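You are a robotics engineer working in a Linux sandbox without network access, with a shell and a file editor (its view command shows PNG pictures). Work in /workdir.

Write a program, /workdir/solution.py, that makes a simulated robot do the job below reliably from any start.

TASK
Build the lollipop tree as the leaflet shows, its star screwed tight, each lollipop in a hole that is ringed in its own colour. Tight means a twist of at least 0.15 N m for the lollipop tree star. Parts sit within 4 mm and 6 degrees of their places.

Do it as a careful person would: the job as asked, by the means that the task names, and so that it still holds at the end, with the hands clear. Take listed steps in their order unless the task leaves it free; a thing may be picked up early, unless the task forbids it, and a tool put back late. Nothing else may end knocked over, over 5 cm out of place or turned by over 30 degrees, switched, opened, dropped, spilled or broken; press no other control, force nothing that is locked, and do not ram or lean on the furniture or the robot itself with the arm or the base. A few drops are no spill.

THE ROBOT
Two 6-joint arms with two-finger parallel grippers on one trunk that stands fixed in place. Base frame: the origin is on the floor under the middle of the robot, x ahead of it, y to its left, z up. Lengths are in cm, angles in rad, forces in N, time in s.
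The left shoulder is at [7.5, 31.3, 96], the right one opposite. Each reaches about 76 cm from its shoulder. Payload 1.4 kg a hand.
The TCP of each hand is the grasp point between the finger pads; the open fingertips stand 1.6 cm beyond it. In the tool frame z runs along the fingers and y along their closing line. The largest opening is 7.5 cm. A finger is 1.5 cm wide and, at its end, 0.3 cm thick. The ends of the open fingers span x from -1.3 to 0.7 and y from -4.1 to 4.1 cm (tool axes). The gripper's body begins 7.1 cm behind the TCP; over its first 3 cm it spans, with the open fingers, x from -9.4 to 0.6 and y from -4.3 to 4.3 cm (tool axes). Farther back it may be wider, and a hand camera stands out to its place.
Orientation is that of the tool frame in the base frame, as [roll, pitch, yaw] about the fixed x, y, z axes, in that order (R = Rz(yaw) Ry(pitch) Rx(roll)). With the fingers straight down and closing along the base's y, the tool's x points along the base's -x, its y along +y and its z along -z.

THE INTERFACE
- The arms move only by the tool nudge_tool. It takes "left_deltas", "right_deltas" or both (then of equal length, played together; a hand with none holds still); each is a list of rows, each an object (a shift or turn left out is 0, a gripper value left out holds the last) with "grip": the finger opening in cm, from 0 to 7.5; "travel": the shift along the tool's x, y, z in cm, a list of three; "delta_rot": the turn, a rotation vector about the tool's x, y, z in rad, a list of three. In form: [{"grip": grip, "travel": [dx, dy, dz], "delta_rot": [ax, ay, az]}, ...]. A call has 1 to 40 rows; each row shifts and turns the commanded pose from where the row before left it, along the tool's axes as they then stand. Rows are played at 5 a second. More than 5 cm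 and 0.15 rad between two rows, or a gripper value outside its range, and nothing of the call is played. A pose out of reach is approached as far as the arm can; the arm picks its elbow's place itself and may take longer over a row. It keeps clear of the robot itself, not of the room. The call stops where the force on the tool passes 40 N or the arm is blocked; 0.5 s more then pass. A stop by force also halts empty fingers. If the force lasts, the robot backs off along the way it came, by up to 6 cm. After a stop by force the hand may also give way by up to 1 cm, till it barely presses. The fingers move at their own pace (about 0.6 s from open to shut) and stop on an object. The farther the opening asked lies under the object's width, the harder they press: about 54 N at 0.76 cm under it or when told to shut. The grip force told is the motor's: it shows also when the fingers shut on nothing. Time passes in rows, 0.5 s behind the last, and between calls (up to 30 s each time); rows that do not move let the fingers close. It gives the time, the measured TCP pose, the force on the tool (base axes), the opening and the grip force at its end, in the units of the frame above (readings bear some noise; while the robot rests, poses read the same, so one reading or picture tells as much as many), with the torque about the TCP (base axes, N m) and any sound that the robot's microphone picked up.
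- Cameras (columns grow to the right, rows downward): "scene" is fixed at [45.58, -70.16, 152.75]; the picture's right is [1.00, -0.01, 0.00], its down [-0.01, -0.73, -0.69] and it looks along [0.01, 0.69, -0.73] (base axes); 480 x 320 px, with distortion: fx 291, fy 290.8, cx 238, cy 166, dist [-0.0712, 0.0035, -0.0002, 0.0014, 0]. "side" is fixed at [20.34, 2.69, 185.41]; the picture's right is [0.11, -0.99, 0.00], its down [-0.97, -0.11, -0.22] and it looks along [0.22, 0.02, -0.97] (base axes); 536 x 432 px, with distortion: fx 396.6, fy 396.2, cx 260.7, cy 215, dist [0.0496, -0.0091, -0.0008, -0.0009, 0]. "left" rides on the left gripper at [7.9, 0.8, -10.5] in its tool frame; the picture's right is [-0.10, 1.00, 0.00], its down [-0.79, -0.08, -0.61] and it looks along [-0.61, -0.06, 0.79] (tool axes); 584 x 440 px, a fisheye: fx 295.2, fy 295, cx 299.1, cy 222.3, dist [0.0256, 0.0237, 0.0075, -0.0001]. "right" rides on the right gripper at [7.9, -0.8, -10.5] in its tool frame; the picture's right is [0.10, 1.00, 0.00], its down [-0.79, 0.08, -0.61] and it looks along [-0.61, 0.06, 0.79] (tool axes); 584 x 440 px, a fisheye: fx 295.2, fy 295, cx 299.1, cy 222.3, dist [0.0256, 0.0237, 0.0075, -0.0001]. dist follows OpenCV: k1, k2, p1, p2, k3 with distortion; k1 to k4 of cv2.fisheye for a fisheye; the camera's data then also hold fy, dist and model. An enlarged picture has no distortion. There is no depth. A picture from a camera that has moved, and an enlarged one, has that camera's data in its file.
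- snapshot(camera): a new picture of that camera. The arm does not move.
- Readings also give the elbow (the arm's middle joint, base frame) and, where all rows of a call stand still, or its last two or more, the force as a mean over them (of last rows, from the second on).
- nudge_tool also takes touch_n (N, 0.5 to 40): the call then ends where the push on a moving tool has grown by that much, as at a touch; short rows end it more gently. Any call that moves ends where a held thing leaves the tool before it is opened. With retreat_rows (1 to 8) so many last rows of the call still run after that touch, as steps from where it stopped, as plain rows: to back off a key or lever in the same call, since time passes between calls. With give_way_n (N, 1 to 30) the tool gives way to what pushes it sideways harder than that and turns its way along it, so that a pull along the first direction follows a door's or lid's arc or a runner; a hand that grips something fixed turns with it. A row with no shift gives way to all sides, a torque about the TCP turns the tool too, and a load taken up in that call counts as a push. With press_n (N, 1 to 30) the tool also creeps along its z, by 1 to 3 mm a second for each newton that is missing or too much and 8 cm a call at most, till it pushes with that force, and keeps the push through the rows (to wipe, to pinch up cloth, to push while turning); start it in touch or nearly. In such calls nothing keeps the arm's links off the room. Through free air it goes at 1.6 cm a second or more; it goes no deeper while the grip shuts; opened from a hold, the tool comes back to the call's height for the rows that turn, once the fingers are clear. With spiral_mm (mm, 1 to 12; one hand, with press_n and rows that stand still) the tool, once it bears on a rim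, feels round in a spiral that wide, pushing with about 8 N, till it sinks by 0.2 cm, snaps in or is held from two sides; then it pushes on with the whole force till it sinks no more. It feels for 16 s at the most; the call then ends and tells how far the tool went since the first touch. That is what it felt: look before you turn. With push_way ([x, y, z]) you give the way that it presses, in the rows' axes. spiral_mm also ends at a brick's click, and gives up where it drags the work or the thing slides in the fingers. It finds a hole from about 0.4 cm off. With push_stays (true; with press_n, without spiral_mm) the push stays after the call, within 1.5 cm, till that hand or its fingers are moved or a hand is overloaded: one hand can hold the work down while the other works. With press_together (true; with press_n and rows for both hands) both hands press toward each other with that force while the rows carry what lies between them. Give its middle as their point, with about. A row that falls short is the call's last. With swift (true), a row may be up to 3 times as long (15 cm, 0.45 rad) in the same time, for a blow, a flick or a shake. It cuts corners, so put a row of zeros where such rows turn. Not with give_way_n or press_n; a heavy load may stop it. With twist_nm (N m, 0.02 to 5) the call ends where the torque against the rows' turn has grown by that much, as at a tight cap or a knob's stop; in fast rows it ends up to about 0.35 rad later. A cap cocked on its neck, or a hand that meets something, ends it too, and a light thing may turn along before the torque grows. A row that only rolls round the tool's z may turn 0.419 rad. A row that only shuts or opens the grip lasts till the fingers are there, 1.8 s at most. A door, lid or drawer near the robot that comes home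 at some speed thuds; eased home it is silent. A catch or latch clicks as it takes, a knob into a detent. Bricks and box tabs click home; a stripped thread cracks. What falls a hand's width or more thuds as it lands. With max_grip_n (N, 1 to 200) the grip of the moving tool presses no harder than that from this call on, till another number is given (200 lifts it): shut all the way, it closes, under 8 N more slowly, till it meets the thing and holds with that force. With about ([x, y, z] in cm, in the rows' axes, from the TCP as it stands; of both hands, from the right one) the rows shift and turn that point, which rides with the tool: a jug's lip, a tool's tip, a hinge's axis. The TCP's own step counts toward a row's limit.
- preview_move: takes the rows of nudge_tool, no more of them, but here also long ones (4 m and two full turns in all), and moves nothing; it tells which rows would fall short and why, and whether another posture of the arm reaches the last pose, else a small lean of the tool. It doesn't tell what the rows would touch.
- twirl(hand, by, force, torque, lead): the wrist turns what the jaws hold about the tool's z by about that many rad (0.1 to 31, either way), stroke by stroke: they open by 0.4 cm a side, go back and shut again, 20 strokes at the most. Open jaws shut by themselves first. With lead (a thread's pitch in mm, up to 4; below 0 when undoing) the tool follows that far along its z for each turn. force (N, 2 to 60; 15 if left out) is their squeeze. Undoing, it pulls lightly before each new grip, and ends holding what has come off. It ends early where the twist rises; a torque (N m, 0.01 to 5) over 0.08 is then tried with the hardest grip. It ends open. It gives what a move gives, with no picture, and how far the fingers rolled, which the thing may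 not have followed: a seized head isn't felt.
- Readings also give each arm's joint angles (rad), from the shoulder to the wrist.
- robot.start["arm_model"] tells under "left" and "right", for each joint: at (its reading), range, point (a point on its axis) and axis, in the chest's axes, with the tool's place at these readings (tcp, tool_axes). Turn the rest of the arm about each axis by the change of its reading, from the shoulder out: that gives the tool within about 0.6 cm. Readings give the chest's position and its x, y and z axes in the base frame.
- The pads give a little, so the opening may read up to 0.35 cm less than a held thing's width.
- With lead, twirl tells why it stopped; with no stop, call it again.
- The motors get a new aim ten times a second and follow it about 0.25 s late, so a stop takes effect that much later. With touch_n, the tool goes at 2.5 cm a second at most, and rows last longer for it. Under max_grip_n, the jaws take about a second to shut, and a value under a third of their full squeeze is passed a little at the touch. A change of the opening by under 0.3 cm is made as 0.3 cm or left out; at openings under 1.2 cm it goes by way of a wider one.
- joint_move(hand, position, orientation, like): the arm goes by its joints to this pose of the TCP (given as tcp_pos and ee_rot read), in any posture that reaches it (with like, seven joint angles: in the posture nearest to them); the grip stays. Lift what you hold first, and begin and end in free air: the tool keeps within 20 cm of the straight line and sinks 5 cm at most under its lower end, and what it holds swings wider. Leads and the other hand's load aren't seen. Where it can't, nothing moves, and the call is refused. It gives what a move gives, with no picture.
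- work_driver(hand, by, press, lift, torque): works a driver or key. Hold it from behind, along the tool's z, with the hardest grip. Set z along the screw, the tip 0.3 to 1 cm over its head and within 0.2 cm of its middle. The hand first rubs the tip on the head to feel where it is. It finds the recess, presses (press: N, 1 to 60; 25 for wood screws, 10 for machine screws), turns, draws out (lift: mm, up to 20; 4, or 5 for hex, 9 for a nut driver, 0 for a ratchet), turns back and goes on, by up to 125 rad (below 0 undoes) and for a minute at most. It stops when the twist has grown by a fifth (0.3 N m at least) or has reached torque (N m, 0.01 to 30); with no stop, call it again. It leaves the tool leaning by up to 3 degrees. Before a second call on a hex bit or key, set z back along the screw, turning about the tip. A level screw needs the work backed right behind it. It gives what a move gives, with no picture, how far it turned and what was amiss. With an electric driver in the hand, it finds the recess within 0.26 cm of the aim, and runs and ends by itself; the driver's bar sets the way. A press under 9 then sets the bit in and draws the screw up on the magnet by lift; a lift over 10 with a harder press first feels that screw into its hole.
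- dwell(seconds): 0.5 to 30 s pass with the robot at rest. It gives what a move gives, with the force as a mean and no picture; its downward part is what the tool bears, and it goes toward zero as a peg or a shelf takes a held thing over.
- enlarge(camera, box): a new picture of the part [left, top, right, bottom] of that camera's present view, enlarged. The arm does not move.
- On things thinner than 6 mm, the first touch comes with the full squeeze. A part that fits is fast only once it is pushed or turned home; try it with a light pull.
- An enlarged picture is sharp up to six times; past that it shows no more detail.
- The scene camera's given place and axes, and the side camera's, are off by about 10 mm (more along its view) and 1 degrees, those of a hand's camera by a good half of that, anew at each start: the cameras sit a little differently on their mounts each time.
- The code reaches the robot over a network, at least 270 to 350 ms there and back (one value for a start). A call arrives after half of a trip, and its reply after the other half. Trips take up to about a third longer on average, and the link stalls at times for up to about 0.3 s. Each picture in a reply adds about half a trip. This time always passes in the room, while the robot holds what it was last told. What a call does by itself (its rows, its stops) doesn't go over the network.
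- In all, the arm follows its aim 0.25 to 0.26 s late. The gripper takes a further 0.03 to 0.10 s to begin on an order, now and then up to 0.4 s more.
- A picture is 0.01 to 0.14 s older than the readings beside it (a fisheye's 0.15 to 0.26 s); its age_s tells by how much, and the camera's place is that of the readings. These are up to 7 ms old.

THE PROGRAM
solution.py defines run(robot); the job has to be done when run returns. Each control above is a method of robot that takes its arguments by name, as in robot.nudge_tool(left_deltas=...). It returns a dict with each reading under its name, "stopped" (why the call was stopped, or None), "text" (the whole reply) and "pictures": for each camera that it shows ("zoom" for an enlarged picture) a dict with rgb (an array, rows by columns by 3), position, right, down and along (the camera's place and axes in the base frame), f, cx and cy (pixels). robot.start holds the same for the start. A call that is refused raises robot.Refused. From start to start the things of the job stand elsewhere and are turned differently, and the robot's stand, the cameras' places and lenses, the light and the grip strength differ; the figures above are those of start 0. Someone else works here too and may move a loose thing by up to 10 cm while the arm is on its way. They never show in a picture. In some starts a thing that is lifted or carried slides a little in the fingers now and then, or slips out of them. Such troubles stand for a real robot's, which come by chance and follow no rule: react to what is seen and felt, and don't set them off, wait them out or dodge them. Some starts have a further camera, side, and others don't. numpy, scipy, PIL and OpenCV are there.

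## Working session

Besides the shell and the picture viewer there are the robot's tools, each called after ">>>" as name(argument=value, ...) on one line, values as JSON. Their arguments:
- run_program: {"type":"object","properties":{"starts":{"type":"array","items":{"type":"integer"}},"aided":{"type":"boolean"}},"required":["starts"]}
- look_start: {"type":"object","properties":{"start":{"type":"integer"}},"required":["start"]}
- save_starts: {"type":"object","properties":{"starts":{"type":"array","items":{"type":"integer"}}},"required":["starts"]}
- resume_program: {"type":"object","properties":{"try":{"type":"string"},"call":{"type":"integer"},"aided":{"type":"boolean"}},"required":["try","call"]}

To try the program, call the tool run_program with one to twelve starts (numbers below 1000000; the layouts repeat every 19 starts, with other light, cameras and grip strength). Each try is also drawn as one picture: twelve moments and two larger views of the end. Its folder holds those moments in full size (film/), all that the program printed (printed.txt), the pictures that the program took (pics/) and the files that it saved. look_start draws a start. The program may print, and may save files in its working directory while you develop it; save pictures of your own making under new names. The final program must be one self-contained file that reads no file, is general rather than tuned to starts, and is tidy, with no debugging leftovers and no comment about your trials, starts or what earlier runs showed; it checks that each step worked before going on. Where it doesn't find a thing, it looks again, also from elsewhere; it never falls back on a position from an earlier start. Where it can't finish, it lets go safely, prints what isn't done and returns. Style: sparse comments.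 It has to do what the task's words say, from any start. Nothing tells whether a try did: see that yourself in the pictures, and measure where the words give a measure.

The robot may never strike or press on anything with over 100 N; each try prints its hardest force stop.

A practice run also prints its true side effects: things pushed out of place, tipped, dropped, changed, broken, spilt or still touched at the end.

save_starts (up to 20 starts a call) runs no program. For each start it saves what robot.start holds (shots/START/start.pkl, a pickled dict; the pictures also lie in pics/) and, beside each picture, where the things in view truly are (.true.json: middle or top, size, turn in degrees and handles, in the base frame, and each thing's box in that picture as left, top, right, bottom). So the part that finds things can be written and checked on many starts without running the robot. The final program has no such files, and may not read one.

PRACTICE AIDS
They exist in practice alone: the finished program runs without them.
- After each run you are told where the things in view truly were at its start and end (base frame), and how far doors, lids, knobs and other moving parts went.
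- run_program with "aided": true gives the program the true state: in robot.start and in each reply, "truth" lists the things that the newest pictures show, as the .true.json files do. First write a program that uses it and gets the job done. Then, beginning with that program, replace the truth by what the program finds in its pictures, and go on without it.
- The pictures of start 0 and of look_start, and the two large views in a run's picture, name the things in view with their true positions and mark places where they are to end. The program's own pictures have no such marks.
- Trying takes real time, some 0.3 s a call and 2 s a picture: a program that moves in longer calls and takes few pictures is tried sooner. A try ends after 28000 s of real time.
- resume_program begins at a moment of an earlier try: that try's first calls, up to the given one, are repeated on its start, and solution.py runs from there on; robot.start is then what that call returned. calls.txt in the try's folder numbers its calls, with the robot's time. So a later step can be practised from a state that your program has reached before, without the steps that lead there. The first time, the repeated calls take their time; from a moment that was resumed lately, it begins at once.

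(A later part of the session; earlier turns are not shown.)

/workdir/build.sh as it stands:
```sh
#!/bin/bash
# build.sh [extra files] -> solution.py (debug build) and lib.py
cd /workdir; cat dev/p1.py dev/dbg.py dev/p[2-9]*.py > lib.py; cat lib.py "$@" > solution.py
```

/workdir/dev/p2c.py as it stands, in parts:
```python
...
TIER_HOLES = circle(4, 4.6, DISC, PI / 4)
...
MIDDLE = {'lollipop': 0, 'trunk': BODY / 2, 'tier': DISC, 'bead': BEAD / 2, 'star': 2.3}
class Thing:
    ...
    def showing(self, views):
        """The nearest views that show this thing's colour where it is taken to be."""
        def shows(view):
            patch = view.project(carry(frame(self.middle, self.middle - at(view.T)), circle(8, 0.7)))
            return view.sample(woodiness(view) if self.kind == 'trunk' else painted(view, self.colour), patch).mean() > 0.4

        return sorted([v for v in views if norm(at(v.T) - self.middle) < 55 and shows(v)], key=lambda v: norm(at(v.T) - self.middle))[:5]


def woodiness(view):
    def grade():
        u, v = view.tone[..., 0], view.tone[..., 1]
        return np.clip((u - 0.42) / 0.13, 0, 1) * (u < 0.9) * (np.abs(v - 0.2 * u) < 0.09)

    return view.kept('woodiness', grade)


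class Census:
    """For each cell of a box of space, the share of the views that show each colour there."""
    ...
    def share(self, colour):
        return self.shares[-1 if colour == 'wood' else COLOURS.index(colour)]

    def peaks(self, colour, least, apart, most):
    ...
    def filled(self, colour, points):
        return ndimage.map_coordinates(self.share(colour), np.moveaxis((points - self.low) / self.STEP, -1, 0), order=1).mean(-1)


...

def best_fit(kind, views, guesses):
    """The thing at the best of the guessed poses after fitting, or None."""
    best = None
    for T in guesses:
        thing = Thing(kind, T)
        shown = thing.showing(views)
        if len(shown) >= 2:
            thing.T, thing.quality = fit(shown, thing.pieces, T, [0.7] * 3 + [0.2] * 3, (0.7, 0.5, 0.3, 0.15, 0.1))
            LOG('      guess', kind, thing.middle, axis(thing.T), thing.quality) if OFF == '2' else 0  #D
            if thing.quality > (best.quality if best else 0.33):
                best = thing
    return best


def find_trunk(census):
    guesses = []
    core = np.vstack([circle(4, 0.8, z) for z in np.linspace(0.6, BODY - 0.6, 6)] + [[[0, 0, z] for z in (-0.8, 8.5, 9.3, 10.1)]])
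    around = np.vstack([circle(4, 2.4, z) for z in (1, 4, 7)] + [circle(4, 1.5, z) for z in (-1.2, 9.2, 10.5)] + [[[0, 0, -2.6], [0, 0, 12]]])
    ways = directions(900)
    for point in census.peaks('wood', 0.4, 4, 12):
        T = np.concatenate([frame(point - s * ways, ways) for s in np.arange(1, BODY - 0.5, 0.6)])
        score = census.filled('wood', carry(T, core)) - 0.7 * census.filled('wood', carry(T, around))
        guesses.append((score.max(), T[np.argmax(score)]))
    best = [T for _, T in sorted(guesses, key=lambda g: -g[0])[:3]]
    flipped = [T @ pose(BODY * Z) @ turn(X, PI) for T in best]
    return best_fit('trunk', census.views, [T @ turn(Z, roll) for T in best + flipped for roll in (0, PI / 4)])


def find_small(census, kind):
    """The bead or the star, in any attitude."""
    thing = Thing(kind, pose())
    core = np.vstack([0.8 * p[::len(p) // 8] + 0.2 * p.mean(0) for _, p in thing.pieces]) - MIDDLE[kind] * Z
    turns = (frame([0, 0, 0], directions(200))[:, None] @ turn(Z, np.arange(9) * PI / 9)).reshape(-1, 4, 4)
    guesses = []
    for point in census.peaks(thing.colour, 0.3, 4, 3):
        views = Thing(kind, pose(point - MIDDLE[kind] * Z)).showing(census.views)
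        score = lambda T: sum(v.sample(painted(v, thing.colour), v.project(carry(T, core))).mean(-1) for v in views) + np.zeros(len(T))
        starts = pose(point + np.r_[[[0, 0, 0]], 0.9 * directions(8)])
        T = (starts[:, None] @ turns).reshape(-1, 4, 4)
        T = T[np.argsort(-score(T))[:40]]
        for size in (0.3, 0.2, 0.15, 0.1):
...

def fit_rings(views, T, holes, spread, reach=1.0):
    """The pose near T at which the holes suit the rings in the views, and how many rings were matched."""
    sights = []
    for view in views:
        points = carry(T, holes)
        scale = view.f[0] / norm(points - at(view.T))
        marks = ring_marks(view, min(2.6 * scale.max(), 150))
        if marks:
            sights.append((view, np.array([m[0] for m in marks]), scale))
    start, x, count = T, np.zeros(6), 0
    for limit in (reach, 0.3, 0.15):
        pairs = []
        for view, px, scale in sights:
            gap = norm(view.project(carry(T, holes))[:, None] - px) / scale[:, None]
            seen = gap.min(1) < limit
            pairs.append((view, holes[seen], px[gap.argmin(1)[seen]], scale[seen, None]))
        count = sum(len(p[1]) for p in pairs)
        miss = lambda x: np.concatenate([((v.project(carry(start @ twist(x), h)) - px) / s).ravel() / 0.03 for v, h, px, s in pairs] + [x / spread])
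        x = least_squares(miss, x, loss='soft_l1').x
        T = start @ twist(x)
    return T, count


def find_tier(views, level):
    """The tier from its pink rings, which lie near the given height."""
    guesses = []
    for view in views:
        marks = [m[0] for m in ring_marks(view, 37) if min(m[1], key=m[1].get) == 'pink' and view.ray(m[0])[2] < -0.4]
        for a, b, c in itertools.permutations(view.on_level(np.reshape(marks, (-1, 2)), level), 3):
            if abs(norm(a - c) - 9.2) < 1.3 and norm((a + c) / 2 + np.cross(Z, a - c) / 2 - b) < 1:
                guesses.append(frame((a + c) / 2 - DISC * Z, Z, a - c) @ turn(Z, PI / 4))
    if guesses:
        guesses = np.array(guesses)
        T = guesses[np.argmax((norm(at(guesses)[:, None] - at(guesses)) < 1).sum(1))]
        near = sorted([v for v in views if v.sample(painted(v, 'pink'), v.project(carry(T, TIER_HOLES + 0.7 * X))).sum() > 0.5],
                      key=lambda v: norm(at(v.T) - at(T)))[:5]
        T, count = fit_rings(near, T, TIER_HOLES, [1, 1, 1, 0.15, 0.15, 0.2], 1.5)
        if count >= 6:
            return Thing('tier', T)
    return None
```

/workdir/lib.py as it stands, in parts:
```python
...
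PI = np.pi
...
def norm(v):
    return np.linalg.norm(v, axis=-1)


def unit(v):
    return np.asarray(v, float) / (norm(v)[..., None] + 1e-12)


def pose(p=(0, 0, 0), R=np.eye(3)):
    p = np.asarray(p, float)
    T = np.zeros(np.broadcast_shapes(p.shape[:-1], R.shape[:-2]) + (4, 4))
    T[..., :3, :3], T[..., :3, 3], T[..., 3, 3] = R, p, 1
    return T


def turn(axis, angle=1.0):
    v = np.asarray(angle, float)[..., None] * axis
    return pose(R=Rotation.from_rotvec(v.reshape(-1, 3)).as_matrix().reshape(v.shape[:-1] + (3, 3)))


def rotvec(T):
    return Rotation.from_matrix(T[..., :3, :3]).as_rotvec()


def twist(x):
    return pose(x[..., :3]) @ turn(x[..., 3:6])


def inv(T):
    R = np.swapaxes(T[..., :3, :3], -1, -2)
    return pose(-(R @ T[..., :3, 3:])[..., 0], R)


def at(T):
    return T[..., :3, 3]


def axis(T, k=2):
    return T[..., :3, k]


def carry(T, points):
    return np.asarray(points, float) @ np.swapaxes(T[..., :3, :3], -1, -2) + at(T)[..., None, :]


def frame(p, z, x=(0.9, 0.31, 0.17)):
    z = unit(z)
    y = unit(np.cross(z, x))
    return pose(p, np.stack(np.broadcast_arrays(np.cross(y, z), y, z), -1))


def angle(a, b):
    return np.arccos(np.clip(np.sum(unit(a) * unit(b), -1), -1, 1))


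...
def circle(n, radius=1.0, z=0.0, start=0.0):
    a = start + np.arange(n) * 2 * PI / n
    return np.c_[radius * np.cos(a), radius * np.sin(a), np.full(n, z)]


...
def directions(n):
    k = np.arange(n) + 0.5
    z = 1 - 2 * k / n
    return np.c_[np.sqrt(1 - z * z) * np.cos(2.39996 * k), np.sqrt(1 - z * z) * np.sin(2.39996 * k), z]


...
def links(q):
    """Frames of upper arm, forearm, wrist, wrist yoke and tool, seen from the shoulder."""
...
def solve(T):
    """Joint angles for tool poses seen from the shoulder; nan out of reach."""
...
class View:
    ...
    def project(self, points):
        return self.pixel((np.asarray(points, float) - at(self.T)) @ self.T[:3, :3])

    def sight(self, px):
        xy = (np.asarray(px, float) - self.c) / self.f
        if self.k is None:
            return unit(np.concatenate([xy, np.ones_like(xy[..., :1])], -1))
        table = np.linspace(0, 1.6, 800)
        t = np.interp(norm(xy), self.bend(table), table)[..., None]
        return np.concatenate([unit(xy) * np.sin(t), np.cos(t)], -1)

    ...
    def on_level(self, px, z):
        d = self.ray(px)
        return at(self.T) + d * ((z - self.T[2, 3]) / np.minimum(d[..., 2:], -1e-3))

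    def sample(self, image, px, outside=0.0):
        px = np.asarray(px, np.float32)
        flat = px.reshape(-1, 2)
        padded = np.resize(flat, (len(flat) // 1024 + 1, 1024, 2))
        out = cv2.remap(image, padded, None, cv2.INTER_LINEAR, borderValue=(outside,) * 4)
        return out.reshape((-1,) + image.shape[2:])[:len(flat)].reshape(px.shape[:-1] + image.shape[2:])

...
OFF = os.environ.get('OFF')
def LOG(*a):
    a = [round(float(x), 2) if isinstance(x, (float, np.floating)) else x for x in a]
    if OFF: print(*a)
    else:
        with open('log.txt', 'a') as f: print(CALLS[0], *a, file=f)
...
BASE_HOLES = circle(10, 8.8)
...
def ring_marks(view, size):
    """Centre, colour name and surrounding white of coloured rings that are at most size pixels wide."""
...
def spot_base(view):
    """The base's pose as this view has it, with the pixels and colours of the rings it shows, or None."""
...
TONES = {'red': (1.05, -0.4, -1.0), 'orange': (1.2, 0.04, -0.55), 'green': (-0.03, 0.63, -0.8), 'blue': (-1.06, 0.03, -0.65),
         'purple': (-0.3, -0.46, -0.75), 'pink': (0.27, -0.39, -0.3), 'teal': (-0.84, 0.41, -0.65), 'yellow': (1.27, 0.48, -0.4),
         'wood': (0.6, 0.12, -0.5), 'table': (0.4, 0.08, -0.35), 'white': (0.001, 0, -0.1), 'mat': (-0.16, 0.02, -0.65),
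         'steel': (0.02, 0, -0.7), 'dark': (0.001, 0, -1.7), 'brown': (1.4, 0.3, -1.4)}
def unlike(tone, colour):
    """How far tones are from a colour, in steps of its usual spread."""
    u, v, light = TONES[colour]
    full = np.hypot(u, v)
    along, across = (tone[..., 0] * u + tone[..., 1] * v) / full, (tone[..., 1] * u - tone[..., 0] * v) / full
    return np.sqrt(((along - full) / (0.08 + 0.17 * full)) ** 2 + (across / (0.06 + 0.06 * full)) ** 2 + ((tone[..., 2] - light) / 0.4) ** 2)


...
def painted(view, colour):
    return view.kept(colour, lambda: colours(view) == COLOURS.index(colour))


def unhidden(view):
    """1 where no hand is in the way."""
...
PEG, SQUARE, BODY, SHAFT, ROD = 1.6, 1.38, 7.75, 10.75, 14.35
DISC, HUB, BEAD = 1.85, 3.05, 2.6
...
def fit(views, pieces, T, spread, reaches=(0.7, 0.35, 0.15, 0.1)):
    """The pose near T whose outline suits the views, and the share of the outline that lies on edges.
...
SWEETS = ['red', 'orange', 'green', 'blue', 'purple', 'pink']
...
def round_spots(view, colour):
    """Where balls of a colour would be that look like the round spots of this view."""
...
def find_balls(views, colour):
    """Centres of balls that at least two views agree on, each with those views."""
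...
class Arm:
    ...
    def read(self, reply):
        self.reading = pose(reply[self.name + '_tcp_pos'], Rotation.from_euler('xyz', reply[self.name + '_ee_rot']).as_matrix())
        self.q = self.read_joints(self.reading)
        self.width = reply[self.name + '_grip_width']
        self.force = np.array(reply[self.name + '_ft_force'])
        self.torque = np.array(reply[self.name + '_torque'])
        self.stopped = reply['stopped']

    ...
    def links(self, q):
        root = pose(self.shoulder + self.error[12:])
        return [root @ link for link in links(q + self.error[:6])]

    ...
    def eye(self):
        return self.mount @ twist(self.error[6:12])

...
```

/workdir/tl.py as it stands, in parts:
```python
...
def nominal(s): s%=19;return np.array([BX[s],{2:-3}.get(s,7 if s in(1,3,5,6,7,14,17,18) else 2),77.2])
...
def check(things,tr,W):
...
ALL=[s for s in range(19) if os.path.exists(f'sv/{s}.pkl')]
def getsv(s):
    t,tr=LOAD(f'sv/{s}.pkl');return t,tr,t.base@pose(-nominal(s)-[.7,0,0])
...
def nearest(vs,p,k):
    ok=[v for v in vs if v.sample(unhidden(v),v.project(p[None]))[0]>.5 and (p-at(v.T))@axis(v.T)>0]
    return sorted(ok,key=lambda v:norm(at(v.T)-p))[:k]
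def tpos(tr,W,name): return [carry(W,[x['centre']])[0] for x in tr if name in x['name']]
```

View /workdir/a.png

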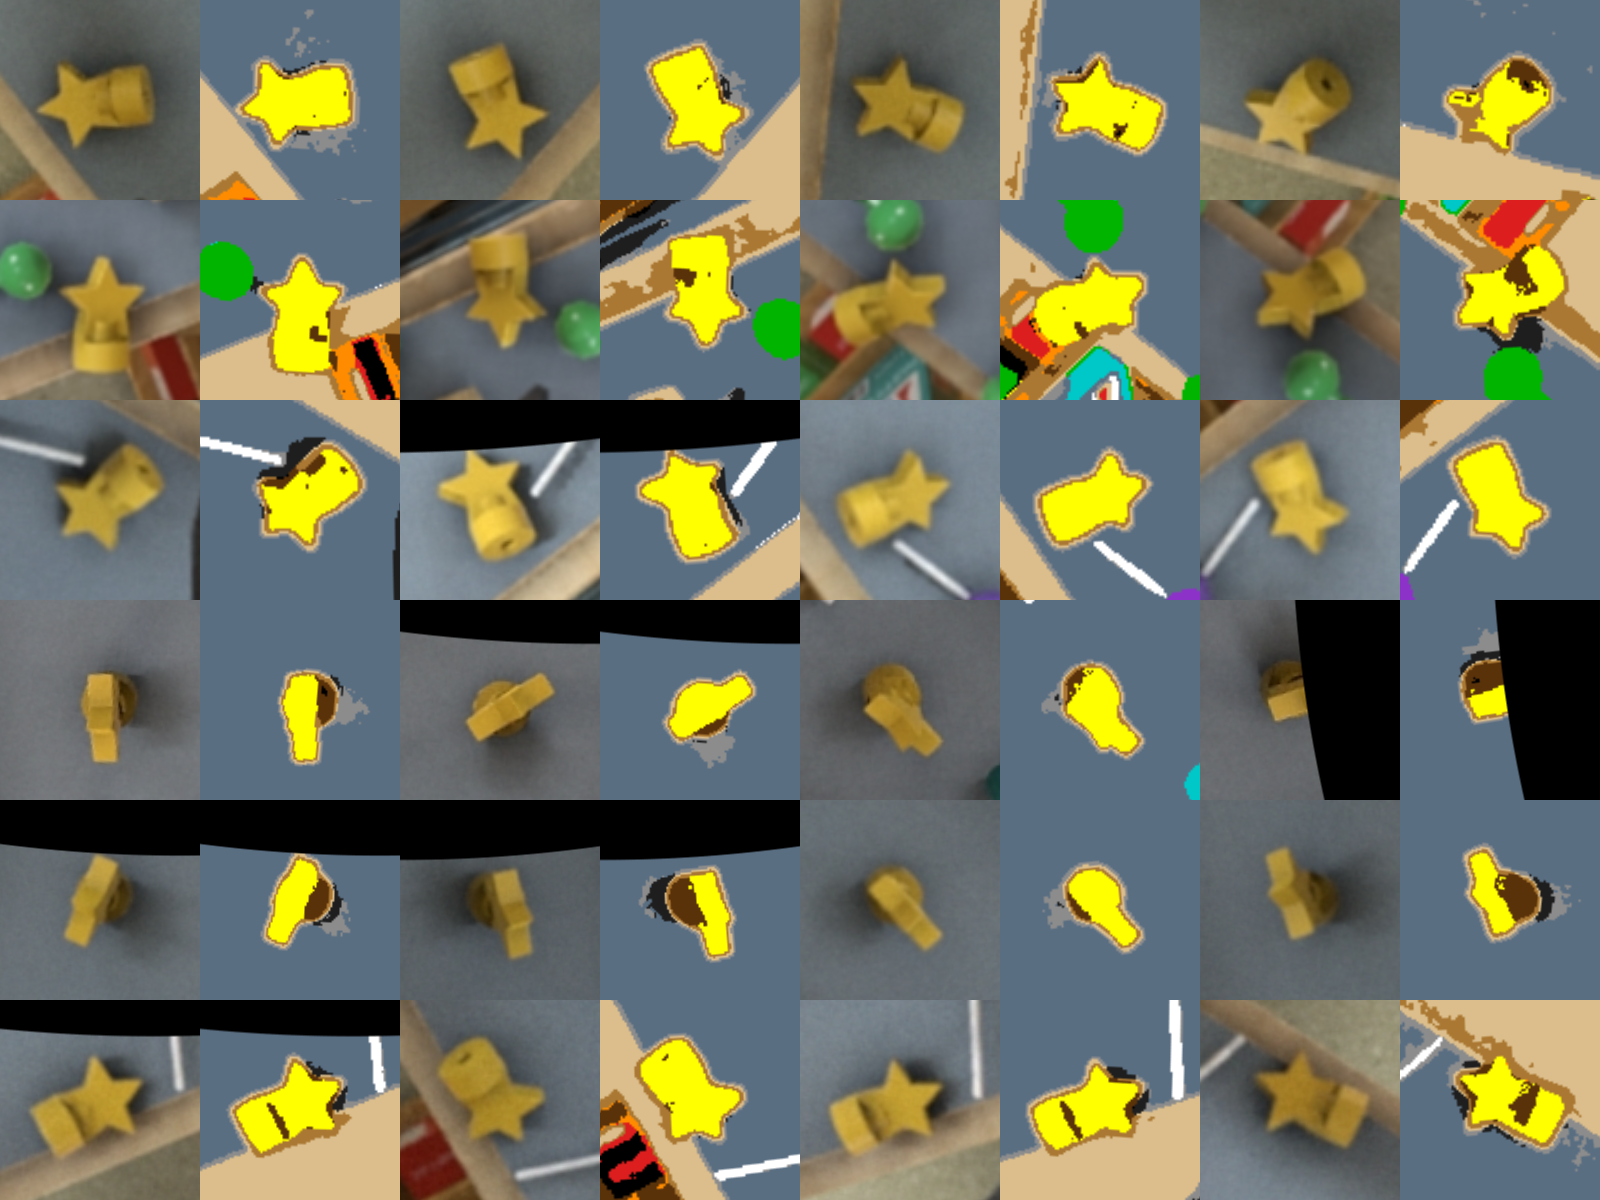

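```bash
cd /workdir && python - <<'E'
s=open('dev/p2c.py').read()
a=s.index('def best_fit');b=s.index('def fit_rings')
new='''def best_fit(kind, views, guesses):
    """The thing at the best of the guessed poses after fitting, or None."""
    best = None
    for T in guesses:
        thing = Thing(kind, T)
        shown = thing.showing(views)
        if len(shown) >= 2:
            thing.T, thing.quality = fit(shown, thing.pieces, T, [0.4] * 3 + [0.12, 0.12, 0.3], (0.4, 0.25, 0.15, 0.1))
            LOG('      guess', kind, thing.middle, axis(thing.T), thing.quality) if OFF == '2' else 0  #D
            if thing.quality > (best.quality if best else 0.25):
                best = thing
    return best


def trunk_likeness(views, T):
    """How well the views show the edges of a trunk's body, square ends and rod at each of the poses."""
    along = np.array([0.5, 2.2, 3.9, 5.6, 7.3, -0.9, 8.4, 9.3, 10.2, 11.6, 12.6, 13.6])
    radius = np.array([1.5] * 5 + [0.8] * 4 + [0.3] * 3)
    offsets = np.stack([np.maximum(radius - 0.4, 0), radius + 0.4], 1)[:, None] * np.array([[1], [-1]])
    spine = at(T)[:, None] + along[:, None] * axis(T)[:, None]
    score, weight = np.zeros(spine.shape[:2]), np.zeros(spine.shape[:2])
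    for view in views:
        k = np.flatnonzero((norm(spine[:, 3] - at(view.T)) < 45) & (view.sample(unhidden(view), view.project(spine[:, 3])) > 0.5))
        if len(k):
            across = np.cross(axis(T)[k], unit(spine[k, 3] - at(view.T)))
            px = view.project(spine[k])[:, :, None, None]
            px = px + (view.project(spine[k] + unit(across)[:, None])[:, :, None, None] - px) * offsets[..., None]
            inner, outer = np.moveaxis(view.sample(view.tone, px), -2, 0)
            suits = np.where(along[:, None] > SHAFT, inner[..., 0] < 0.3, (unlike(inner, 'wood') < 2) & (inner[..., 0] > outer[..., 0]))
            seen = view.sample(unhidden(view), px[:, :, 0, 0]) * np.clip(norm(across) * 4 - 1, 0, 1)[:, None]
            score[k] += seen * (suits * np.tanh(norm((inner - outer) * [1, 1, 0.4]) / 0.12)).mean(-1)
            weight[k] += seen
    parts = [score[:, k].sum(1) / (weight[:, k].sum(1) + 3) + 0.02 for k in (np.s_[:5], np.s_[5:9], np.s_[9:])]
    return np.prod(parts, 0) ** (1 / 3)


def find_trunk(census, floor):
    """The trunk, standing or lying."""
    random = np.random.default_rng(0)
    cells = np.argwhere(census.share('wood').max(2) > 0.3) * census.STEP + census.low[:2]
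    core = np.vstack([circle(3, 0.7, z) for z in np.linspace(1, BODY - 1, 4)])
    guesses = []
    for ways, heights, most in ([Z], (1.0, 1.8), 1500), (circle(48), (1.1,), 12000):
        spots = np.vstack([np.c_[cells, np.full(len(cells), floor + z)] for z in heights])
        T = np.concatenate([frame(spots - BODY / 2 * way * [1, 1, 0], way) for way in ways])
        fill = census.filled('wood', carry(T, core))
        T = T[np.argsort(-fill)[:min(most, (fill > 0.25).sum())]]
        T = T[np.argsort(-trunk_likeness(census.views, T))[:15]]
        for size in (0.4, 0.3, 0.2, 0.15) if len(T) else ():
            tries = T[:, None] @ twist(np.r_[[np.zeros(6)], random.normal(0, size, (30, 6)) * [1, 1, 1.5, 0.15, 0.15, 0]])
            score = trunk_likeness(census.views, tries.reshape(-1, 4, 4)).reshape(len(T), -1)
            T = tries[np.arange(len(T)), score.argmax(1)]
        guesses += list(zip(score.max(1), T)) if len(T) else []
    LOG('      trunk', [(round(g[0], 2), at(g[1]), axis(g[1])) for g in sorted(guesses, key=lambda g: -g[0])[:30:14]]) if OFF == '2' else 0  #D
    best = [T for score, T in sorted(guesses, key=lambda g: -g[0])[:1] if score > 0.3]
    return best_fit('trunk', census.views, [T @ turn(Z, roll) for T in best for roll in np.arange(3) * PI / 6])


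def extents(view, colour, point):
    """Directions across the view, and how far the coloured patch at the point reaches in each."""
    steps = np.arange(-5.5, 5.5, 0.1)
    plane = np.stack([*np.meshgrid(steps, steps), np.zeros((len(steps),) * 2)], -1)
    E = frame(point, point - at(view.T))
    px = view.project(carry(E, plane))
    tone = view.sample(view.tone, px) * [1, 1, 0] + np.multiply(TONES[colour], Z)
    labels = ndimage.label(ndimage.binary_opening(unlike(tone, colour) < 2.3))[0]
    middle = np.bincount(labels[norm(plane) < 1.2], minlength=2)[1:]
    patch = labels == middle.argmax() + 1
    if not middle.max():
        return np.zeros((0, 4))
    cut = ndimage.binary_dilation(view.sample(unhidden(view), px) < 0.5, iterations=3, border_value=1)[patch]
    reach = plane[patch] @ circle(16).T
    return np.c_[circle(16) @ E[:3, :3].T, reach.max(0) + 0.1][~cut[reach.argmax(0)]]


def find_small(census, kind):
    """The bead or the star, in any attitude."""
    thing = Thing(kind, pose())
    corners = np.vstack([p[::len(p) // 32 + 1] for _, p in thing.pieces]) - MIDDLE[kind] * Z
    turns = (frame([0, 0, 0], directions(300))[:, None] @ turn(Z, np.arange(0, PI, PI / 10 if kind == 'star' else 4))).reshape(-1, 4, 4)
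    guesses = []
    for point in census.peaks(thing.colour, 0.3, 4, 3):
        views = Thing(kind, pose(point - MIDDLE[kind] * Z)).showing(census.views)
        seen = np.vstack([extents(v, thing.colour, point) for v in views] + [np.zeros((0, 4))])
        if len(seen) < 20:
            continue
        ways = seen[:, :3]
        short = seen[:, 3] - (carry(turns, corners) @ ways.T).max(1)
        weight = np.ones_like(short)
        for _ in range(4):
            shift = np.linalg.solve(ways.T * weight[:, None] @ ways + 0.01 * np.eye(3), ((weight * short) @ ways)[..., None])[..., 0]
            weight = 1 / (1 + ((short - shift @ ways.T) / 0.2) ** 2)
        guesses += [pose(point + shift[k]) @ turns[k] @ pose(-MIDDLE[kind] * Z) for k in np.argsort(-weight.sum(1))[:2]]
    thing = best_fit(kind, census.views, guesses)
    if thing and kind == 'bead' and axis(thing.T)[2] < 0:
        thing.T = thing.T @ pose(BEAD * Z) @ turn(X, PI)
    return thing


'''
s=s[:a]+new+s[b:]
a=s.index('    if guesses:\n        guesses = np.array(guesses)')
s=s[:a]+'''    guesses = np.reshape(guesses, (-1, 4, 4))
    while len(guesses):
        alike = norm(at(guesses)[:, None] - at(guesses)) < 1.5
        best = np.argmax(alike.sum(1))
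        near = sorted([v for v in views if v.sample(painted(v, 'pink'), v.project(carry(guesses[best], TIER_HOLES + 0.6 * X))).sum() > 1.5],
                      key=lambda v: norm(at(v.T) - at(guesses[best])))[:5]
        T, count = fit_rings(near, guesses[best], TIER_HOLES, [1, 1, 1, 0.1, 0.1, 0.2], 1.5)
        LOG('      tier', at(T), axis(T), count, len(near)) if OFF == '2' else 0  #D
        if count >= 6 and axis(T)[2] > 0.9:
            return Thing('tier', T)
        guesses = guesses[~alike[best]]
    return None
'''
s=s.replace('''        return sorted([v for v in views if norm(at(v.T) - self.middle) < 55 and shows(v)], key=lambda v: norm(at(v.T) - self.middle))[:5]''',
'''        return sorted([v for v in views if norm(at(v.T) - self.middle) < 55 and shows(v)], key=lambda v: norm(at(v.T) - self.middle))[:6]''')
s=s.replace('''            return view.sample(woodiness(view) if self.kind == 'trunk' else painted(view, self.colour), patch).mean() > 0.4
''','''            return np.mean((unlike(view.sample(view.tone, patch), self.colour) < 2.5) * view.sample(unhidden(view), patch)) > 0.4
''')
open('dev/p2c.py','w').write(s)
E
./build.sh; cat > t.py <<'E'
exec(open('tl.py').read())
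for s in ALL[int(sys.argv[1])::2]:
    t,tr,W=getsv(s);x,y,z=at(t.base);t0=time.time()
    c=Census(t.views,[x-24,y-46,t.table],[x+30,y+60,t.table+11]);t1=time.time()
    th=[find_trunk(c,t.mat)];t2=time.time();th+=[find_tier(t.views,t.mat+DISC),find_small(c,'bead'),find_small(c,'star')];t3=time.time()
    print(s,round(t1-t0),round(t2-t1),round(t3-t2))
    check(th,[x for x in tr if 'ball' not in x['name']],W)
E
export OMP_NUM_THREADS=1 OPENBLAS_NUM_THREADS=1; (python t.py 0 > o0.txt &  python t.py 1 > o1.txt; wait); cat o0.txt o1.txt | grep -v 'unmatched \[\]'
```

```text
0 6 3 8
   trunk [43.04 32.61 75.43] err [ 0.24  0.41 -0.97] tilt 91 90 q 0.48 
  MISSING
   star [ 57.6  -39.81  75.23] err None tilt 106 [] q 0.57 
  unmatched [('lollipop tree upper tier', [34.3, 33.2, 76.4])]
2 7 3 8
   star [ 43.48 -42.8   76.08] err None tilt 100 [] q 0.69 
4 4 3 7
   star [ 45.99 -38.6   75.91] err None tilt 104 [] q 0.6 
6 5 3 9
   star [ 38.88 -33.55  76.17] err None tilt 101 [] q 0.44 
8 4 4 7
   bead [ 32.09 -38.36  76.48] err [-0.21 -0.36  0.28] tilt 43 0 q 0.33 
   star [ 27.7  -26.18  77.27] err None tilt 2 [] q 0.53 
10 4 3 8
   bead [ 28.06 -15.9   76.33] err [0.06 0.1  0.13] tilt 78 0 q 0.29 
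   star [ 35.07 -38.96  75.72] err None tilt 97 [] q 0.32 
14 3 2 7
   trunk [39.19 38.12 75.59] err [-0.21  0.32 -0.81] tilt 91 90 q 0.41 
   bead [ 38.26 -11.13  76.  ] err [ 0.26 -0.13 -0.2 ] tilt 86 0 q 0.38 
   star [ 41.8  -32.29  75.48] err None tilt 99 [] q 0.43 
16 4 4 9
   star [ 47.9  -41.48  75.5 ] err None tilt 68 [] q 0.7 
18 4 3 8
   trunk [57.08 25.72 81.92] err [ 0.08 -0.08 -0.08] tilt 2 0 q 0.3 
   star [ 33.34 -21.25  77.56] err None tilt 1 [] q 0.55 
1 5 2 8
   bead [ 33.13 -11.12  76.19] err [ 0.13 -0.12 -0.01] tilt 89 0 q 0.37 
   star [ 33.05 -21.12  77.22] err None tilt 6 [] q 0.43 
3 7 3 7
   star [ 50.24 -35.81  75.46] err None tilt 77 [] q 0.61 
5 4 3 9
   star [ 33.06 -21.33  77.56] err None tilt 1 [] q 0.58 
7 4 3 9
  MISSING
   star [ 38.23 -21.17  77.3 ] err None tilt 0 [] q 0.77 
  unmatched [('lollipop tree upper tier', [32.4, 39.0, 76.4])]
9 4 2 8
  MISSING
   bead [ 33.22 -16.19  76.14] err [ 0.22 -0.19 -0.06] tilt 9 0 q 0.57 
   star [ 33.17 -26.35  77.57] err None tilt 1 [] q 0.57 
  unmatched [('lollipop tree upper tier', [34.0, 33.2, 76.4])]
13 3 1 7
   star [ 38.11 -26.45  77.63] err None tilt 1 [] q 0.51 
15 4 3 8
   star [ 37.93 -26.17  77.34] err None tilt 5 [] q 0.34 
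17 4 2 9
   star [ 38.45 -35.07  75.54] err None tilt 101 [] q 0.68 
```

```bash
cd /workdir && cat > t.py <<'E'
exec(open('tl.py').read())
OFF='2'
for s in 0,7,9:
    t,tr,W=getsv(s);print(s,tpos(tr,W,'tier'))
    find_tier(t.views,t.mat+DISC)
    p=tpos(tr,W,'tier')[0]
    for v in nearest(t.views,p,5): print('   ',norm(at(v.T)-p).round(),[v.on_level(m[0],t.mat+DISC)[:2] for m in ring_marks(v,37) if norm(v.on_level(m[0],t.mat+DISC)-p)<7 and min(m[1],key=m[1].get)=='pink'])
E
python t.py
```

```text
0 [array([33.46, 34.12, 76.3 ])]
      tier [33.14 34.38 74.37] [ 0.05 -0.15  0.99] 3 5
    32.0 [array([36.45, 37.61])]
    33.0 [array([29.98, 37.65]), array([36.47, 37.36]), array([29.71, 31.15])]
    33.0 [array([30.37, 31.1 ])]
    35.0 [array([36.56, 37.13]), array([29.84, 30.82]), array([30.07, 37.34])]
    36.0 [array([36.6 , 30.73]), array([29.98, 30.79]), array([36.83, 37.21]), array([30.35, 37.53])]
7 [array([32.34, 39.09, 76.16])]
      tier [32.44 38.8  75.45] [-0.01  0.01  1.  ] 5 5
    31.0 [array([34.16, 35.05]), array([27.82, 36.74]), array([35.85, 41.34]), array([29.52, 43.09])]
    33.0 [array([36.28, 41.43]), array([29.97, 43.15]), array([34.55, 35.15]), array([28.25, 36.85])]
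    34.0 [array([35.73, 41.27]), array([29.39, 42.95])]
    35.0 [array([29.77, 42.94]), array([36.04, 41.16]), array([28.03, 36.61]), array([34.31, 34.89])]
    36.0 [array([28.16, 36.69]), array([34.43, 34.93]), array([29.92, 43.05]), array([36.17, 41.24])]
9 [array([33.95, 32.81, 76.37])]
      tier [33.9  32.94 75.12] [-0.04 -0.06  1.  ] 4 5
    33.0 [array([29.41, 31.02]), array([37.56, 35.28]), array([31.37, 37.25])]
    35.0 [array([29.43, 30.65]), array([35.56, 28.7 ]), array([31.4 , 36.79]), array([37.49, 34.81])]
    37.0 [array([35.88, 29.06]), array([29.61, 31.09]), array([37.81, 35.26]), array([31.59, 37.27])]
    37.0 [array([37.38, 35.02]), array([31.21, 36.93])]
    37.0 [array([35.62, 28.97]), array([37.57, 35.15]), array([29.44, 30.89]), array([31.38, 37.1 ])]
```

```bash
cd /workdir && cat > t1.py <<'E'
exec(open('tl.py').read())
import pickle
D={}
for s in ALL:
    t,tr,W=getsv(s);d=[]
    for k,v in enumerate(t.views):
        sp=spot_base(v)
        if sp:
            T,marks=sp;own=np.arctan2(T[1,0],T[0,0]);yaw=rotvec(t.base)[2]
            holes=(np.array(list(marks))+round((own-yaw)*5/PI))%10
            d.append((t.arms.index(v.arm),v.q,holes,v.sight(np.array([m[0] for m in marks.values()])),t.views[k-1].q if k and t.views[k-1].arm is v.arm else v.arm.rest))
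    D[s]=(d,t.base,[(a.shoulder,a.mount,a.error) for a in t.arms])
pickle.dump(D,open('rings.pkl','wb'))
E
python t1.py; cat > t2.py <<'E'
exec(open('tl.py').read())
import pickle
D=pickle.load(open('rings.pkl','rb'))
def torques(q):
    up,fo,wr,yo,to=links(q)
    m=[(.8,carry(up,[[0,0,13]])[...,0,:],1),(1.,carry(fo,[[12,0,4]])[...,0,:],2),(.4,carry(wr,[[5,0,0]])[...,0,:],3),(.9,carry(to,[[-3,0,-9]])[...,0,:],5)]
    J=[(up,1),(fo,1),(wr,1),(yo,0),(yo,2)];out=[0*q[...,0]]
    for j,(F,a) in enumerate(J):
        ax=axis(F,a)*(-1 if j==3 else 1)
        out.append(sum(mm*(np.cross(p-at(F),-Z)*ax).sum(-1) for mm,p,last in m if last>=j+1)/10)
    return np.stack(out,-1)
def run(s,terms,ret=False):
    d,B,A=D[s];Q=np.array([x[1] for x in d]);arm=np.array([x[0] for x in d]);tau=torques(Q);dirn=np.sign(Q-np.array([x[4] for x in d]))
    idx=np.concatenate([[k]*len(x[2]) for k,x in enumerate(d)]);H=BASE_HOLES[np.concatenate([x[2] for x in d])];S=np.vstack([x[3] for x in d])
    F={'sag':tau,'gs':np.tanh(tau/.05),'dir':dirn,'lin':Q-Q.mean(0),'sin2':np.sin(2*Q),'cos':np.cos(Q)}
    pr=np.r_[[.03]*6,[.7]*3,[.01]*3,[.25]*3];sh=np.array([a[0] for a in A])[arm];mo=np.array([a[1] for a in A])[arm]
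    n=len(terms)
    def miss(x):
        e=x[4:34].reshape(2,15)[arm]*pr;q=Q+e[:,:6]
        for k,tm in enumerate(terms):
            if tm in F: q=q+F[tm]*x[34+12*k:46+12*k].reshape(2,6)[arm]*.01
        T=pose(sh+e[:,12:])@links(q)[-1]@mo@twist(e[:,6:12]);P=carry(pose(x[:3])@turn(Z,x[3]),H)
        c=unit(np.einsum('nji,nj->ni',T[idx,:3,:3],P-at(T)[idx]))
        return np.r_[((c-S)*295).ravel(),x[4:]*.3]
    r=least_squares(miss,np.r_[at(B),rotvec(B)[2],np.zeros(30+12*n)])
    rms=np.sqrt((r.fun[:3*len(S)]**2).sum()/2/len(S))
    return (rms,r.x) 
if __name__=='__main__':
  for terms in [],['sag'],['gs'],['dir'],['lin'],['sag','dir'],['sag','gs'],['sag','lin']:
    R=[run(s,terms) for s in ALL[:8]];print(terms,np.array([r[0] for r in R]),'base err',np.std([r[1][:3]-nominal(s) for r,s in zip(R,ALL)],0))
    for k in range(len(terms)):
        x=np.array([r[1][34+12*k:46+12*k] for r in R]).reshape(-1,6);print('    ',terms[k],x.mean(0),x.std(0))
E
python t2.py
```

```text
[] [0.56 0.53 0.51 0.52 0.48 0.53 0.57 0.52] base err [0.64 0.94 0.16]
['sag'] [0.48 0.5  0.43 0.48 0.44 0.49 0.49 0.42] base err [0.59 0.92 0.26]
     sag [0.   0.13 0.41 0.51 0.64 0.22] [0.   0.12 0.61 0.7  0.91 0.87]
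['gs'] [0.43 0.46 0.5  0.49 0.43 0.46 0.45 0.5 ] base err [0.63 0.98 0.22]
     gs [-0.    0.09  0.09  0.63  0.14  0.1 ] [0.   0.07 0.06 0.82 0.13 0.2 ]
['dir'] [0.37 0.29 0.29 0.3  0.35 0.35 0.29 0.36] base err [0.58 0.89 0.17]
     dir [-0.19  0.1   0.04 -0.06 -0.07 -0.04] [0.05 0.27 0.4  0.32 0.13 0.07]
['lin'] [0.42 0.5  0.4  0.47 0.4  0.46 0.48 0.39] base err [0.52 0.98 0.27]
     lin [-0.04 -0.92 -1.62 -1.77  0.07 -0.03] [0.3  1.08 0.94 0.79 0.63 0.08]
['sag', 'dir'] [0.31 0.25 0.23 0.28 0.3  0.31 0.26 0.27] base err [0.52 0.9  0.25]
     sag [0.   0.12 0.39 0.19 0.4  0.01] [0.   0.13 0.4  0.55 0.78 0.77]
     dir [-0.19  0.06  0.03 -0.02 -0.08 -0.03] [0.05 0.32 0.39 0.28 0.15 0.06]
['sag', 'gs'] [0.39 0.42 0.43 0.45 0.36 0.43 0.35 0.39] base err [0.57 0.92 0.39]
     sag [-0.    0.16  0.35  0.44  0.02  0.03] [0.   0.1  0.43 0.47 0.99 0.16]
     gs [ 0.   -0.12 -0.05 -0.1   0.2   0.03] [0.   0.19 0.28 0.59 0.17 0.17]
['sag', 'lin'] [0.4  0.46 0.39 0.44 0.38 0.41 0.43 0.35] base err [0.57 1.   0.47]
     sag [-0.   -0.06  0.29  0.36  0.9   0.  ] [0.   0.35 0.66 0.68 1.66 0.69]
     lin [-0.07 -0.5  -1.59 -1.19  0.47 -0.02] [0.37 1.42 1.3  1.29 1.03 0.09]
```

```bash
cd /workdir && cat > t1.py <<'E'
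exec(open('tl.py').read())
import pickle
D={}
for s in ALL[int(sys.argv[1])::2]:
    t,tr,W=getsv(s);d=[];x,y,z=at(t.base)
    for c in SWEETS:
        for ball,vs in find_balls(t.views,c):
            if len(vs)>=3 and y-46<ball[1] and 73<ball[2]<84:
                obs=[]
                for v in vs:
                    sp=round_spots(v,c);p=sp[np.argmin(angle(sp-at(v.T),ball-at(v.T)))];k=t.views.index(v)
                    obs.append((t.arms.index(v.arm),v.q,carry(inv(v.T),[p])[0],t.views[k-1].q if k and t.views[k-1].arm is v.arm else v.arm.rest))
                d.append((c,ball,obs))
    D[s]=(d,tr)
    print(s,{c:sum(x[0]==c for x in d) for c in SWEETS},[len(x[2]) for x in d])
pickle.dump(D,open(f'balls{sys.argv[1]}.pkl','wb'))
E
export OMP_NUM_THREADS=1 OPENBLAS_NUM_THREADS=1; (python t1.py 0 > o0.txt &  python t1.py 1 > o1.txt; wait); cat o0.txt o1.txt | tr -d "'"
cat > t3.py <<'E'
__name__='x';exec(open('t2.py').read())
BL={**pickle.load(open('balls0.pkl','rb')),**pickle.load(open('balls1.pkl','rb'))}
def ba(s,useballs=True,shp=.25,sag=True,back=True,floor=False):
    d,B,A=D[s];bl,tr=BL[s]
    ob=[(k,o) for k,b in enumerate(bl) for o in b[2]]
    Q=np.array([x[1] for x in d]+[o[1] for _,o in ob]);arm=np.array([x[0] for x in d]+[o[0] for _,o in ob]);tau=torques(Q);dirn=np.sign(Q-np.array([x[4] for x in d]+[o[3] for _,o in ob]))
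    idx=np.concatenate([[k]*len(x[2]) for k,x in enumerate(d)]);H=BASE_HOLES[np.concatenate([x[2] for x in d])];S=np.vstack([x[3] for x in d])
    bi=np.array([k for k,_ in ob]);C=np.array([o[2] for _,o in ob])
    pr=np.r_[[.03]*6,[.7]*3,[.01]*3,[shp]*3];sh=np.array([a[0] for a in A])[arm];mo=np.array([a[1] for a in A])[arm]
    def cams(x):
        e=x[4:34].reshape(2,15)[arm]*pr;q=Q+e[:,:6]
        if sag: q=q+tau*(np.array([0,.12,.4,.3,.4,0])+x[34:40]*[0,.1,.3,.3,.3,.1])*.01
        if back: q=q+dirn*np.array([-.19,0,0,0,-.07,-.03])*.01
        return pose(sh+e[:,12:])@links(q)[-1]@mo@twist(e[:,6:12])
    def balls(T):
        T=T[len(d):];r=unit(np.einsum('nij,nj->ni',T[:,:3,:3],C));M=np.eye(3)-r[:,:,None]*r[:,None]*.995
        p=at(T)+r*norm(C)[:,None];O=np.eye(len(bl))[bi].T
        return np.linalg.solve(np.tensordot(O,M,1),np.tensordot(O,M@p[...,None],1))[...,0]
    def miss(x):
        T=cams(x);P=carry(pose(x[:3])@turn(Z,x[3]),H)
        c=unit(np.einsum('nji,nj->ni',T[idx,:3,:3],P-at(T)[idx]));o=[((c-S)*295).ravel()/.3,x[4:]]
        if useballs:
            Tb=T[len(d):];P=balls(T);c=unit(np.einsum('nji,nj->ni',Tb[:,:3,:3],P[bi]-at(Tb)));o.append(((c-unit(C))*295).ravel()/.4)
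        return np.concatenate(o)
    r=least_squares(miss,np.r_[at(B),rotvec(B)[2],np.zeros(36)],loss='soft_l1',f_scale=2);x=r.x
    W=pose(x[:3])@turn(Z,x[3])@pose(-nominal(s)-[.7,0,0]);P=carry(inv(W),balls(cams(x)));ez=[];exy=[]
    for p,b in zip(P,bl):
        for t in tr:
            if b[0] in t['name'] and (t['tilt']<1 or abs(t['tilt']-90)<1) and abs(norm(p-t['centre'])-3.1)<.9:
                ez.append(p[2]-t['centre'][2]-(3.1 if t['tilt']<1 else 0));break
    return np.array(ez),x,np.median(np.abs(r.fun[-3*len(C):]))*.4
for kw in dict(useballs=False,sag=False,back=False),dict(useballs=False),dict(),dict(shp=.05),dict(shp=.6),dict(sag=False):
    R=[ba(s,**kw) for s in ALL[::2]];ez=np.concatenate([r[0] for r in R])
    print(kw,'z rms',np.sqrt((ez**2).mean()).round(2),'mean',ez.mean().round(2),'max',np.array([np.abs(r[0]).max() for r in R]),'res',np.mean([r[2] for r in R]).round(2),'base sd',np.std([r[1][:3]-nominal(s) for r,s in zip(R,ALL[::2])],0),flush=True)
print(np.array([r[1][4:34]*np.tile(np.r_[[.03]*6,[.7]*3,[.01]*3,[.25]*3],2) for r in R]).std(0).round(3)*10)
E
python t3.py
```

```text
0 {red: 2, orange: 2, green: 2, blue: 2, purple: 2, pink: 5} [11, 6, 19, 9, 12, 12, 9, 7, 12, 9, 19, 18, 16, 6, 6]
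2 {red: 2, orange: 2, green: 2, blue: 2, purple: 2, pink: 4} [20, 10, 12, 11, 15, 12, 14, 9, 13, 4, 25, 23, 17, 8]
4 {red: 2, orange: 2, green: 2, blue: 2, purple: 2, pink: 4} [18, 13, 16, 7, 10, 5, 18, 8, 8, 10, 22, 21, 15, 11]
6 {red: 3, orange: 2, green: 2, blue: 2, purple: 3, pink: 5} [18, 10, 3, 12, 7, 8, 5, 18, 12, 10, 10, 3, 19, 11, 11, 7, 6]
8 {red: 2, orange: 2, green: 2, blue: 2, purple: 2, pink: 4} [13, 8, 6, 6, 13, 13, 15, 7, 10, 9, 22, 17, 18, 8]
10 {red: 2, orange: 2, green: 2, blue: 2, purple: 2, pink: 4} [17, 12, 18, 8, 11, 11, 16, 14, 16, 15, 20, 18, 15, 6]
14 {red: 2, orange: 2, green: 2, blue: 2, purple: 2, pink: 5} [14, 5, 18, 10, 10, 7, 9, 10, 14, 9, 20, 19, 14, 13, 4]
16 {red: 2, orange: 2, green: 2, blue: 2, purple: 2, pink: 4} [18, 14, 18, 15, 13, 8, 9, 8, 18, 10, 16, 17, 11, 9]
18 {red: 2, orange: 2, green: 2, blue: 2, purple: 2, pink: 4} [24, 6, 17, 7, 13, 12, 15, 15, 8, 10, 18, 19, 17, 17]
1 {red: 2, orange: 2, green: 2, blue: 2, purple: 2, pink: 4} [14, 10, 18, 12, 16, 12, 22, 7, 10, 10, 19, 12, 9, 7]
3 {red: 2, orange: 2, green: 2, blue: 2, purple: 2, pink: 4} [23, 12, 20, 18, 12, 8, 22, 16, 15, 7, 20, 20, 18, 12]
5 {red: 2, orange: 2, green: 2, blue: 2, purple: 2, pink: 4} [17, 10, 19, 10, 15, 11, 20, 14, 20, 12, 24, 19, 20, 10]
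7 {red: 2, orange: 2, green: 2, blue: 2, purple: 2, pink: 6} [22, 10, 20, 8, 15, 13, 15, 6, 20, 12, 21, 20, 19, 11, 5, 4]
9 {red: 2, orange: 2, green: 2, blue: 2, purple: 2, pink: 4} [21, 8, 18, 16, 10, 11, 16, 18, 13, 8, 24, 19, 13, 7]
13 {red: 2, orange: 2, green: 2, blue: 2, purple: 2, pink: 5} [17, 12, 21, 12, 13, 8, 20, 15, 9, 7, 24, 23, 12, 10, 6]
15 {red: 2, orange: 2, green: 2, blue: 2, purple: 2, pink: 4} [16, 13, 18, 5, 14, 7, 20, 12, 14, 10, 22, 18, 13, 14]
17 {red: 2, orange: 2, green: 1, blue: 2, purple: 2, pink: 4} [16, 9, 19, 7, 8, 13, 10, 8, 9, 21, 20, 16, 6]
{'useballs': False, 'sag': False, 'back': False} z rms 0.25 mean -0.05 max [0.46 0.27 0.29 0.37 0.4  0.16 0.7  0.66 0.3 ] res 0.29 base sd [0.72 0.93 0.24]
{'useballs': False} z rms 0.21 mean -0.0 max [0.44 0.53 0.18 0.46 0.27 0.33 0.51 0.52 0.18] res 0.2 base sd [0.66 0.95 0.28]
{} z rms 0.18 mean 0.05 max [0.31 0.43 0.26 0.43 0.35 0.27 0.47 0.33 0.22] res 0.25 base sd [0.79 0.84 0.21]
{'shp': 0.05} z rms 0.18 mean 0.06 max [0.31 0.42 0.26 0.45 0.35 0.26 0.45 0.35 0.23] res 0.26 base sd [0.8  0.86 0.22]
{'shp': 0.6} z rms 0.18 mean 0.05 max [0.31 0.43 0.26 0.43 0.35 0.27 0.47 0.33 0.22] res 0.25 base sd [0.78 0.69 0.21]
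{'sag': False} z rms 0.2 mean 0.04 max [0.45 0.4  0.31 0.43 0.37 0.29 0.52 0.36 0.18] res 0.27 base sd [0.82 0.84 0.26]
[0.18 0.04 0.07 0.53 0.21 0.32 2.88 1.88 4.41 0.06 0.03 0.03 0.37 2.01 3.96 0.18 0.08 0.08 0.37 0.22 0.37 4.23 3.74 8.36 0.02 0.06 0.02 0.37 2.01 3.96]
```

```bash
cd /workdir && python - <<'E'
s=open('t3.py').read()
s=s.replace("floor=False):","floor=False,tilt=0.,ln=0.):")
s=s.replace("return pose(sh+e[:,12:])@links(q)[-1]","return pose(sh+e[:,12:])@turn(np.c_[x[40:44].reshape(2,2)[arm]*tilt,0*arm])@links(q)[-1]")
s=s.replace("np.zeros(36)]","np.zeros(40)]")
s=s.replace("        return np.concatenate(o)","""        if floor:
            h=P[:,2]-x[2]+1.0;e=np.array([h,h+.9,h-6.2]);e=e[np.abs(e).argmin(0),np.arange(len(h))];o.insert(1,e/.06)
        return np.concatenate(o)""")
s=s.replace("np.median(np.abs(r.fun[-3*len(C):]))*.4","np.median(np.abs(r.fun[-3*len(C):]))*.4,np.sqrt((r.fun[:3*len(S)]**2).sum()/2/len(S))*.3")
s=s[:s.index("for kw in")]+'''for kw in dict(),dict(tilt=.02),dict(tilt=.02,shp=.03),dict(tilt=.02,floor=True),dict(floor=True):
    R=[ba(s,**kw) for s in ALL[::2]];ez=np.concatenate([r[0] for r in R])
    print(kw,'z rms',np.sqrt((ez**2).mean()).round(2),'mean',ez.mean().round(2),'max',np.array([np.abs(r[0]).max() for r in R]),'res',np.mean([r[2:] for r in R],0),'base sd',np.std([r[1][:3]-nominal(s) for r,s in zip(R,ALL[::2])],0),flush=True)
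    if kw.get('floor'):print(np.array([np.r_[r[1][16:19]*.25,r[1][31:34]*.25,r[1][40:44]*2,r[1][34:40]] for r in R]))
'''
open('t3.py','w').write(s)
E
python t3.py
```

```text
{} z rms 0.18 mean 0.05 max [0.31 0.43 0.26 0.43 0.35 0.27 0.47 0.33 0.22] res [0.25 0.44] base sd [0.79 0.84 0.21]
{'tilt': 0.02} z rms 0.18 mean 0.12 max [0.79 0.46 0.36 0.24 0.24 0.23 0.2  0.26 0.17] res [0.23 0.34] base sd [0.79 0.9  0.18]
{'tilt': 0.02, 'shp': 0.03} z rms 0.2 mean 0.14 max [0.82 0.45 0.38 0.33 0.28 0.28 0.28 0.39 0.15] res [0.23 0.35] base sd [0.8  0.96 0.22]
{'tilt': 0.02, 'floor': True} z rms 0.14 mean 0.08 max [0.65 0.43 0.29 0.2  0.21 0.2  0.17 0.19 0.13] res [0.23 0.35] base sd [0.79 0.89 0.18]
[[ 0.05  0.13 -0.18 -0.05 -0.13  0.18  0.44 -2.13 -0.37 -1.02 -0.   -0.19  0.18  0.19  2.01  0.29]
 [-0.05 -0.05  0.06  0.05  0.05 -0.05 -0.76 -3.19  0.15 -0.83 -0.   -0.11 -0.4   0.45  2.6   0.34]
 [ 0.01  0.11 -0.08 -0.01 -0.11  0.08 -0.35 -1.89 -0.11 -0.72 -0.   -0.45 -0.27  0.03  4.01  0.  ]
 [-0.01  0.37  0.2   0.01 -0.37 -0.2   0.39 -1.25 -0.03 -1.88  0.    0.09 -1.68  2.73  3.46 -0.01]
 [-0.02  0.19 -0.02  0.02 -0.18  0.02  0.09 -2.11 -0.03 -2.25 -0.   -0.4  -1.5   1.74  1.62 -0.15]
 [-0.06  0.02  0.2   0.05 -0.02 -0.2  -0.06 -0.95 -0.29 -1.1  -0.    0.18 -0.62  0.45  2.55  0.07]
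 [ 0.05  0.06 -0.48 -0.05 -0.06  0.48  0.98 -0.53 -0.08 -2.25 -0.   -0.54 -0.2   0.08  1.37 -0.03]
 [ 0.01 -0.27 -0.51 -0.01  0.27  0.51 -0.19 -2.3   0.03 -2.34 -0.   -0.68 -1.45  0.86  1.22 -0.06]
 [-0.05 -0.02  0.14  0.05  0.02 -0.14 -0.04 -1.31  0.16 -1.18  0.   -0.63 -1.    0.45  2.37  0.39]]
{'floor': True} z rms 0.16 mean 0.05 max [0.28 0.42 0.21 0.39 0.32 0.23 0.44 0.33 0.2 ] res [0.26 0.43] base sd [0.8  0.85 0.23]
[[ 0.06  0.25 -0.09 -0.06 -0.25  0.09  0.    0.    0.    0.    0.   -0.09  0.83 -0.39  1.15  0.17]
 [-0.04 -0.06  0.41  0.04  0.06 -0.41  0.    0.    0.    0.   -0.    0.15 -0.13 -0.31  0.4   0.16]
 [ 0.02  0.1   0.06 -0.02 -0.1  -0.06  0.    0.    0.    0.   -0.   -0.22 -0.06 -0.44  2.58 -0.09]
 [-0.01  0.41  0.14  0.01 -0.41 -0.14  0.    0.    0.    0.    0.    0.2  -1.36  2.24  2.47 -0.34]
 [-0.02  0.24 -0.03  0.02 -0.24  0.02  0.    0.    0.    0.    0.   -0.24 -0.67  0.68  0.6  -0.25]
 [-0.06  0.08  0.21  0.06 -0.08 -0.21  0.    0.    0.    0.    0.    0.15 -0.67  0.41  2.2   0.  ]
 [ 0.04  0.13 -0.73 -0.04 -0.13  0.73  0.    0.    0.    0.    0.   -0.15  1.35 -0.81  2.06  0.04]
 [ 0.   -0.28 -0.45 -0.01  0.28  0.45  0.    0.    0.    0.    0.   -0.55 -1.49  0.41 -0.6  -0.42]
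 [-0.05 -0.01  0.16  0.05  0.01 -0.16  0.    0.    0.    0.    0.   -0.5  -0.81  0.1   1.42  0.27]]
```

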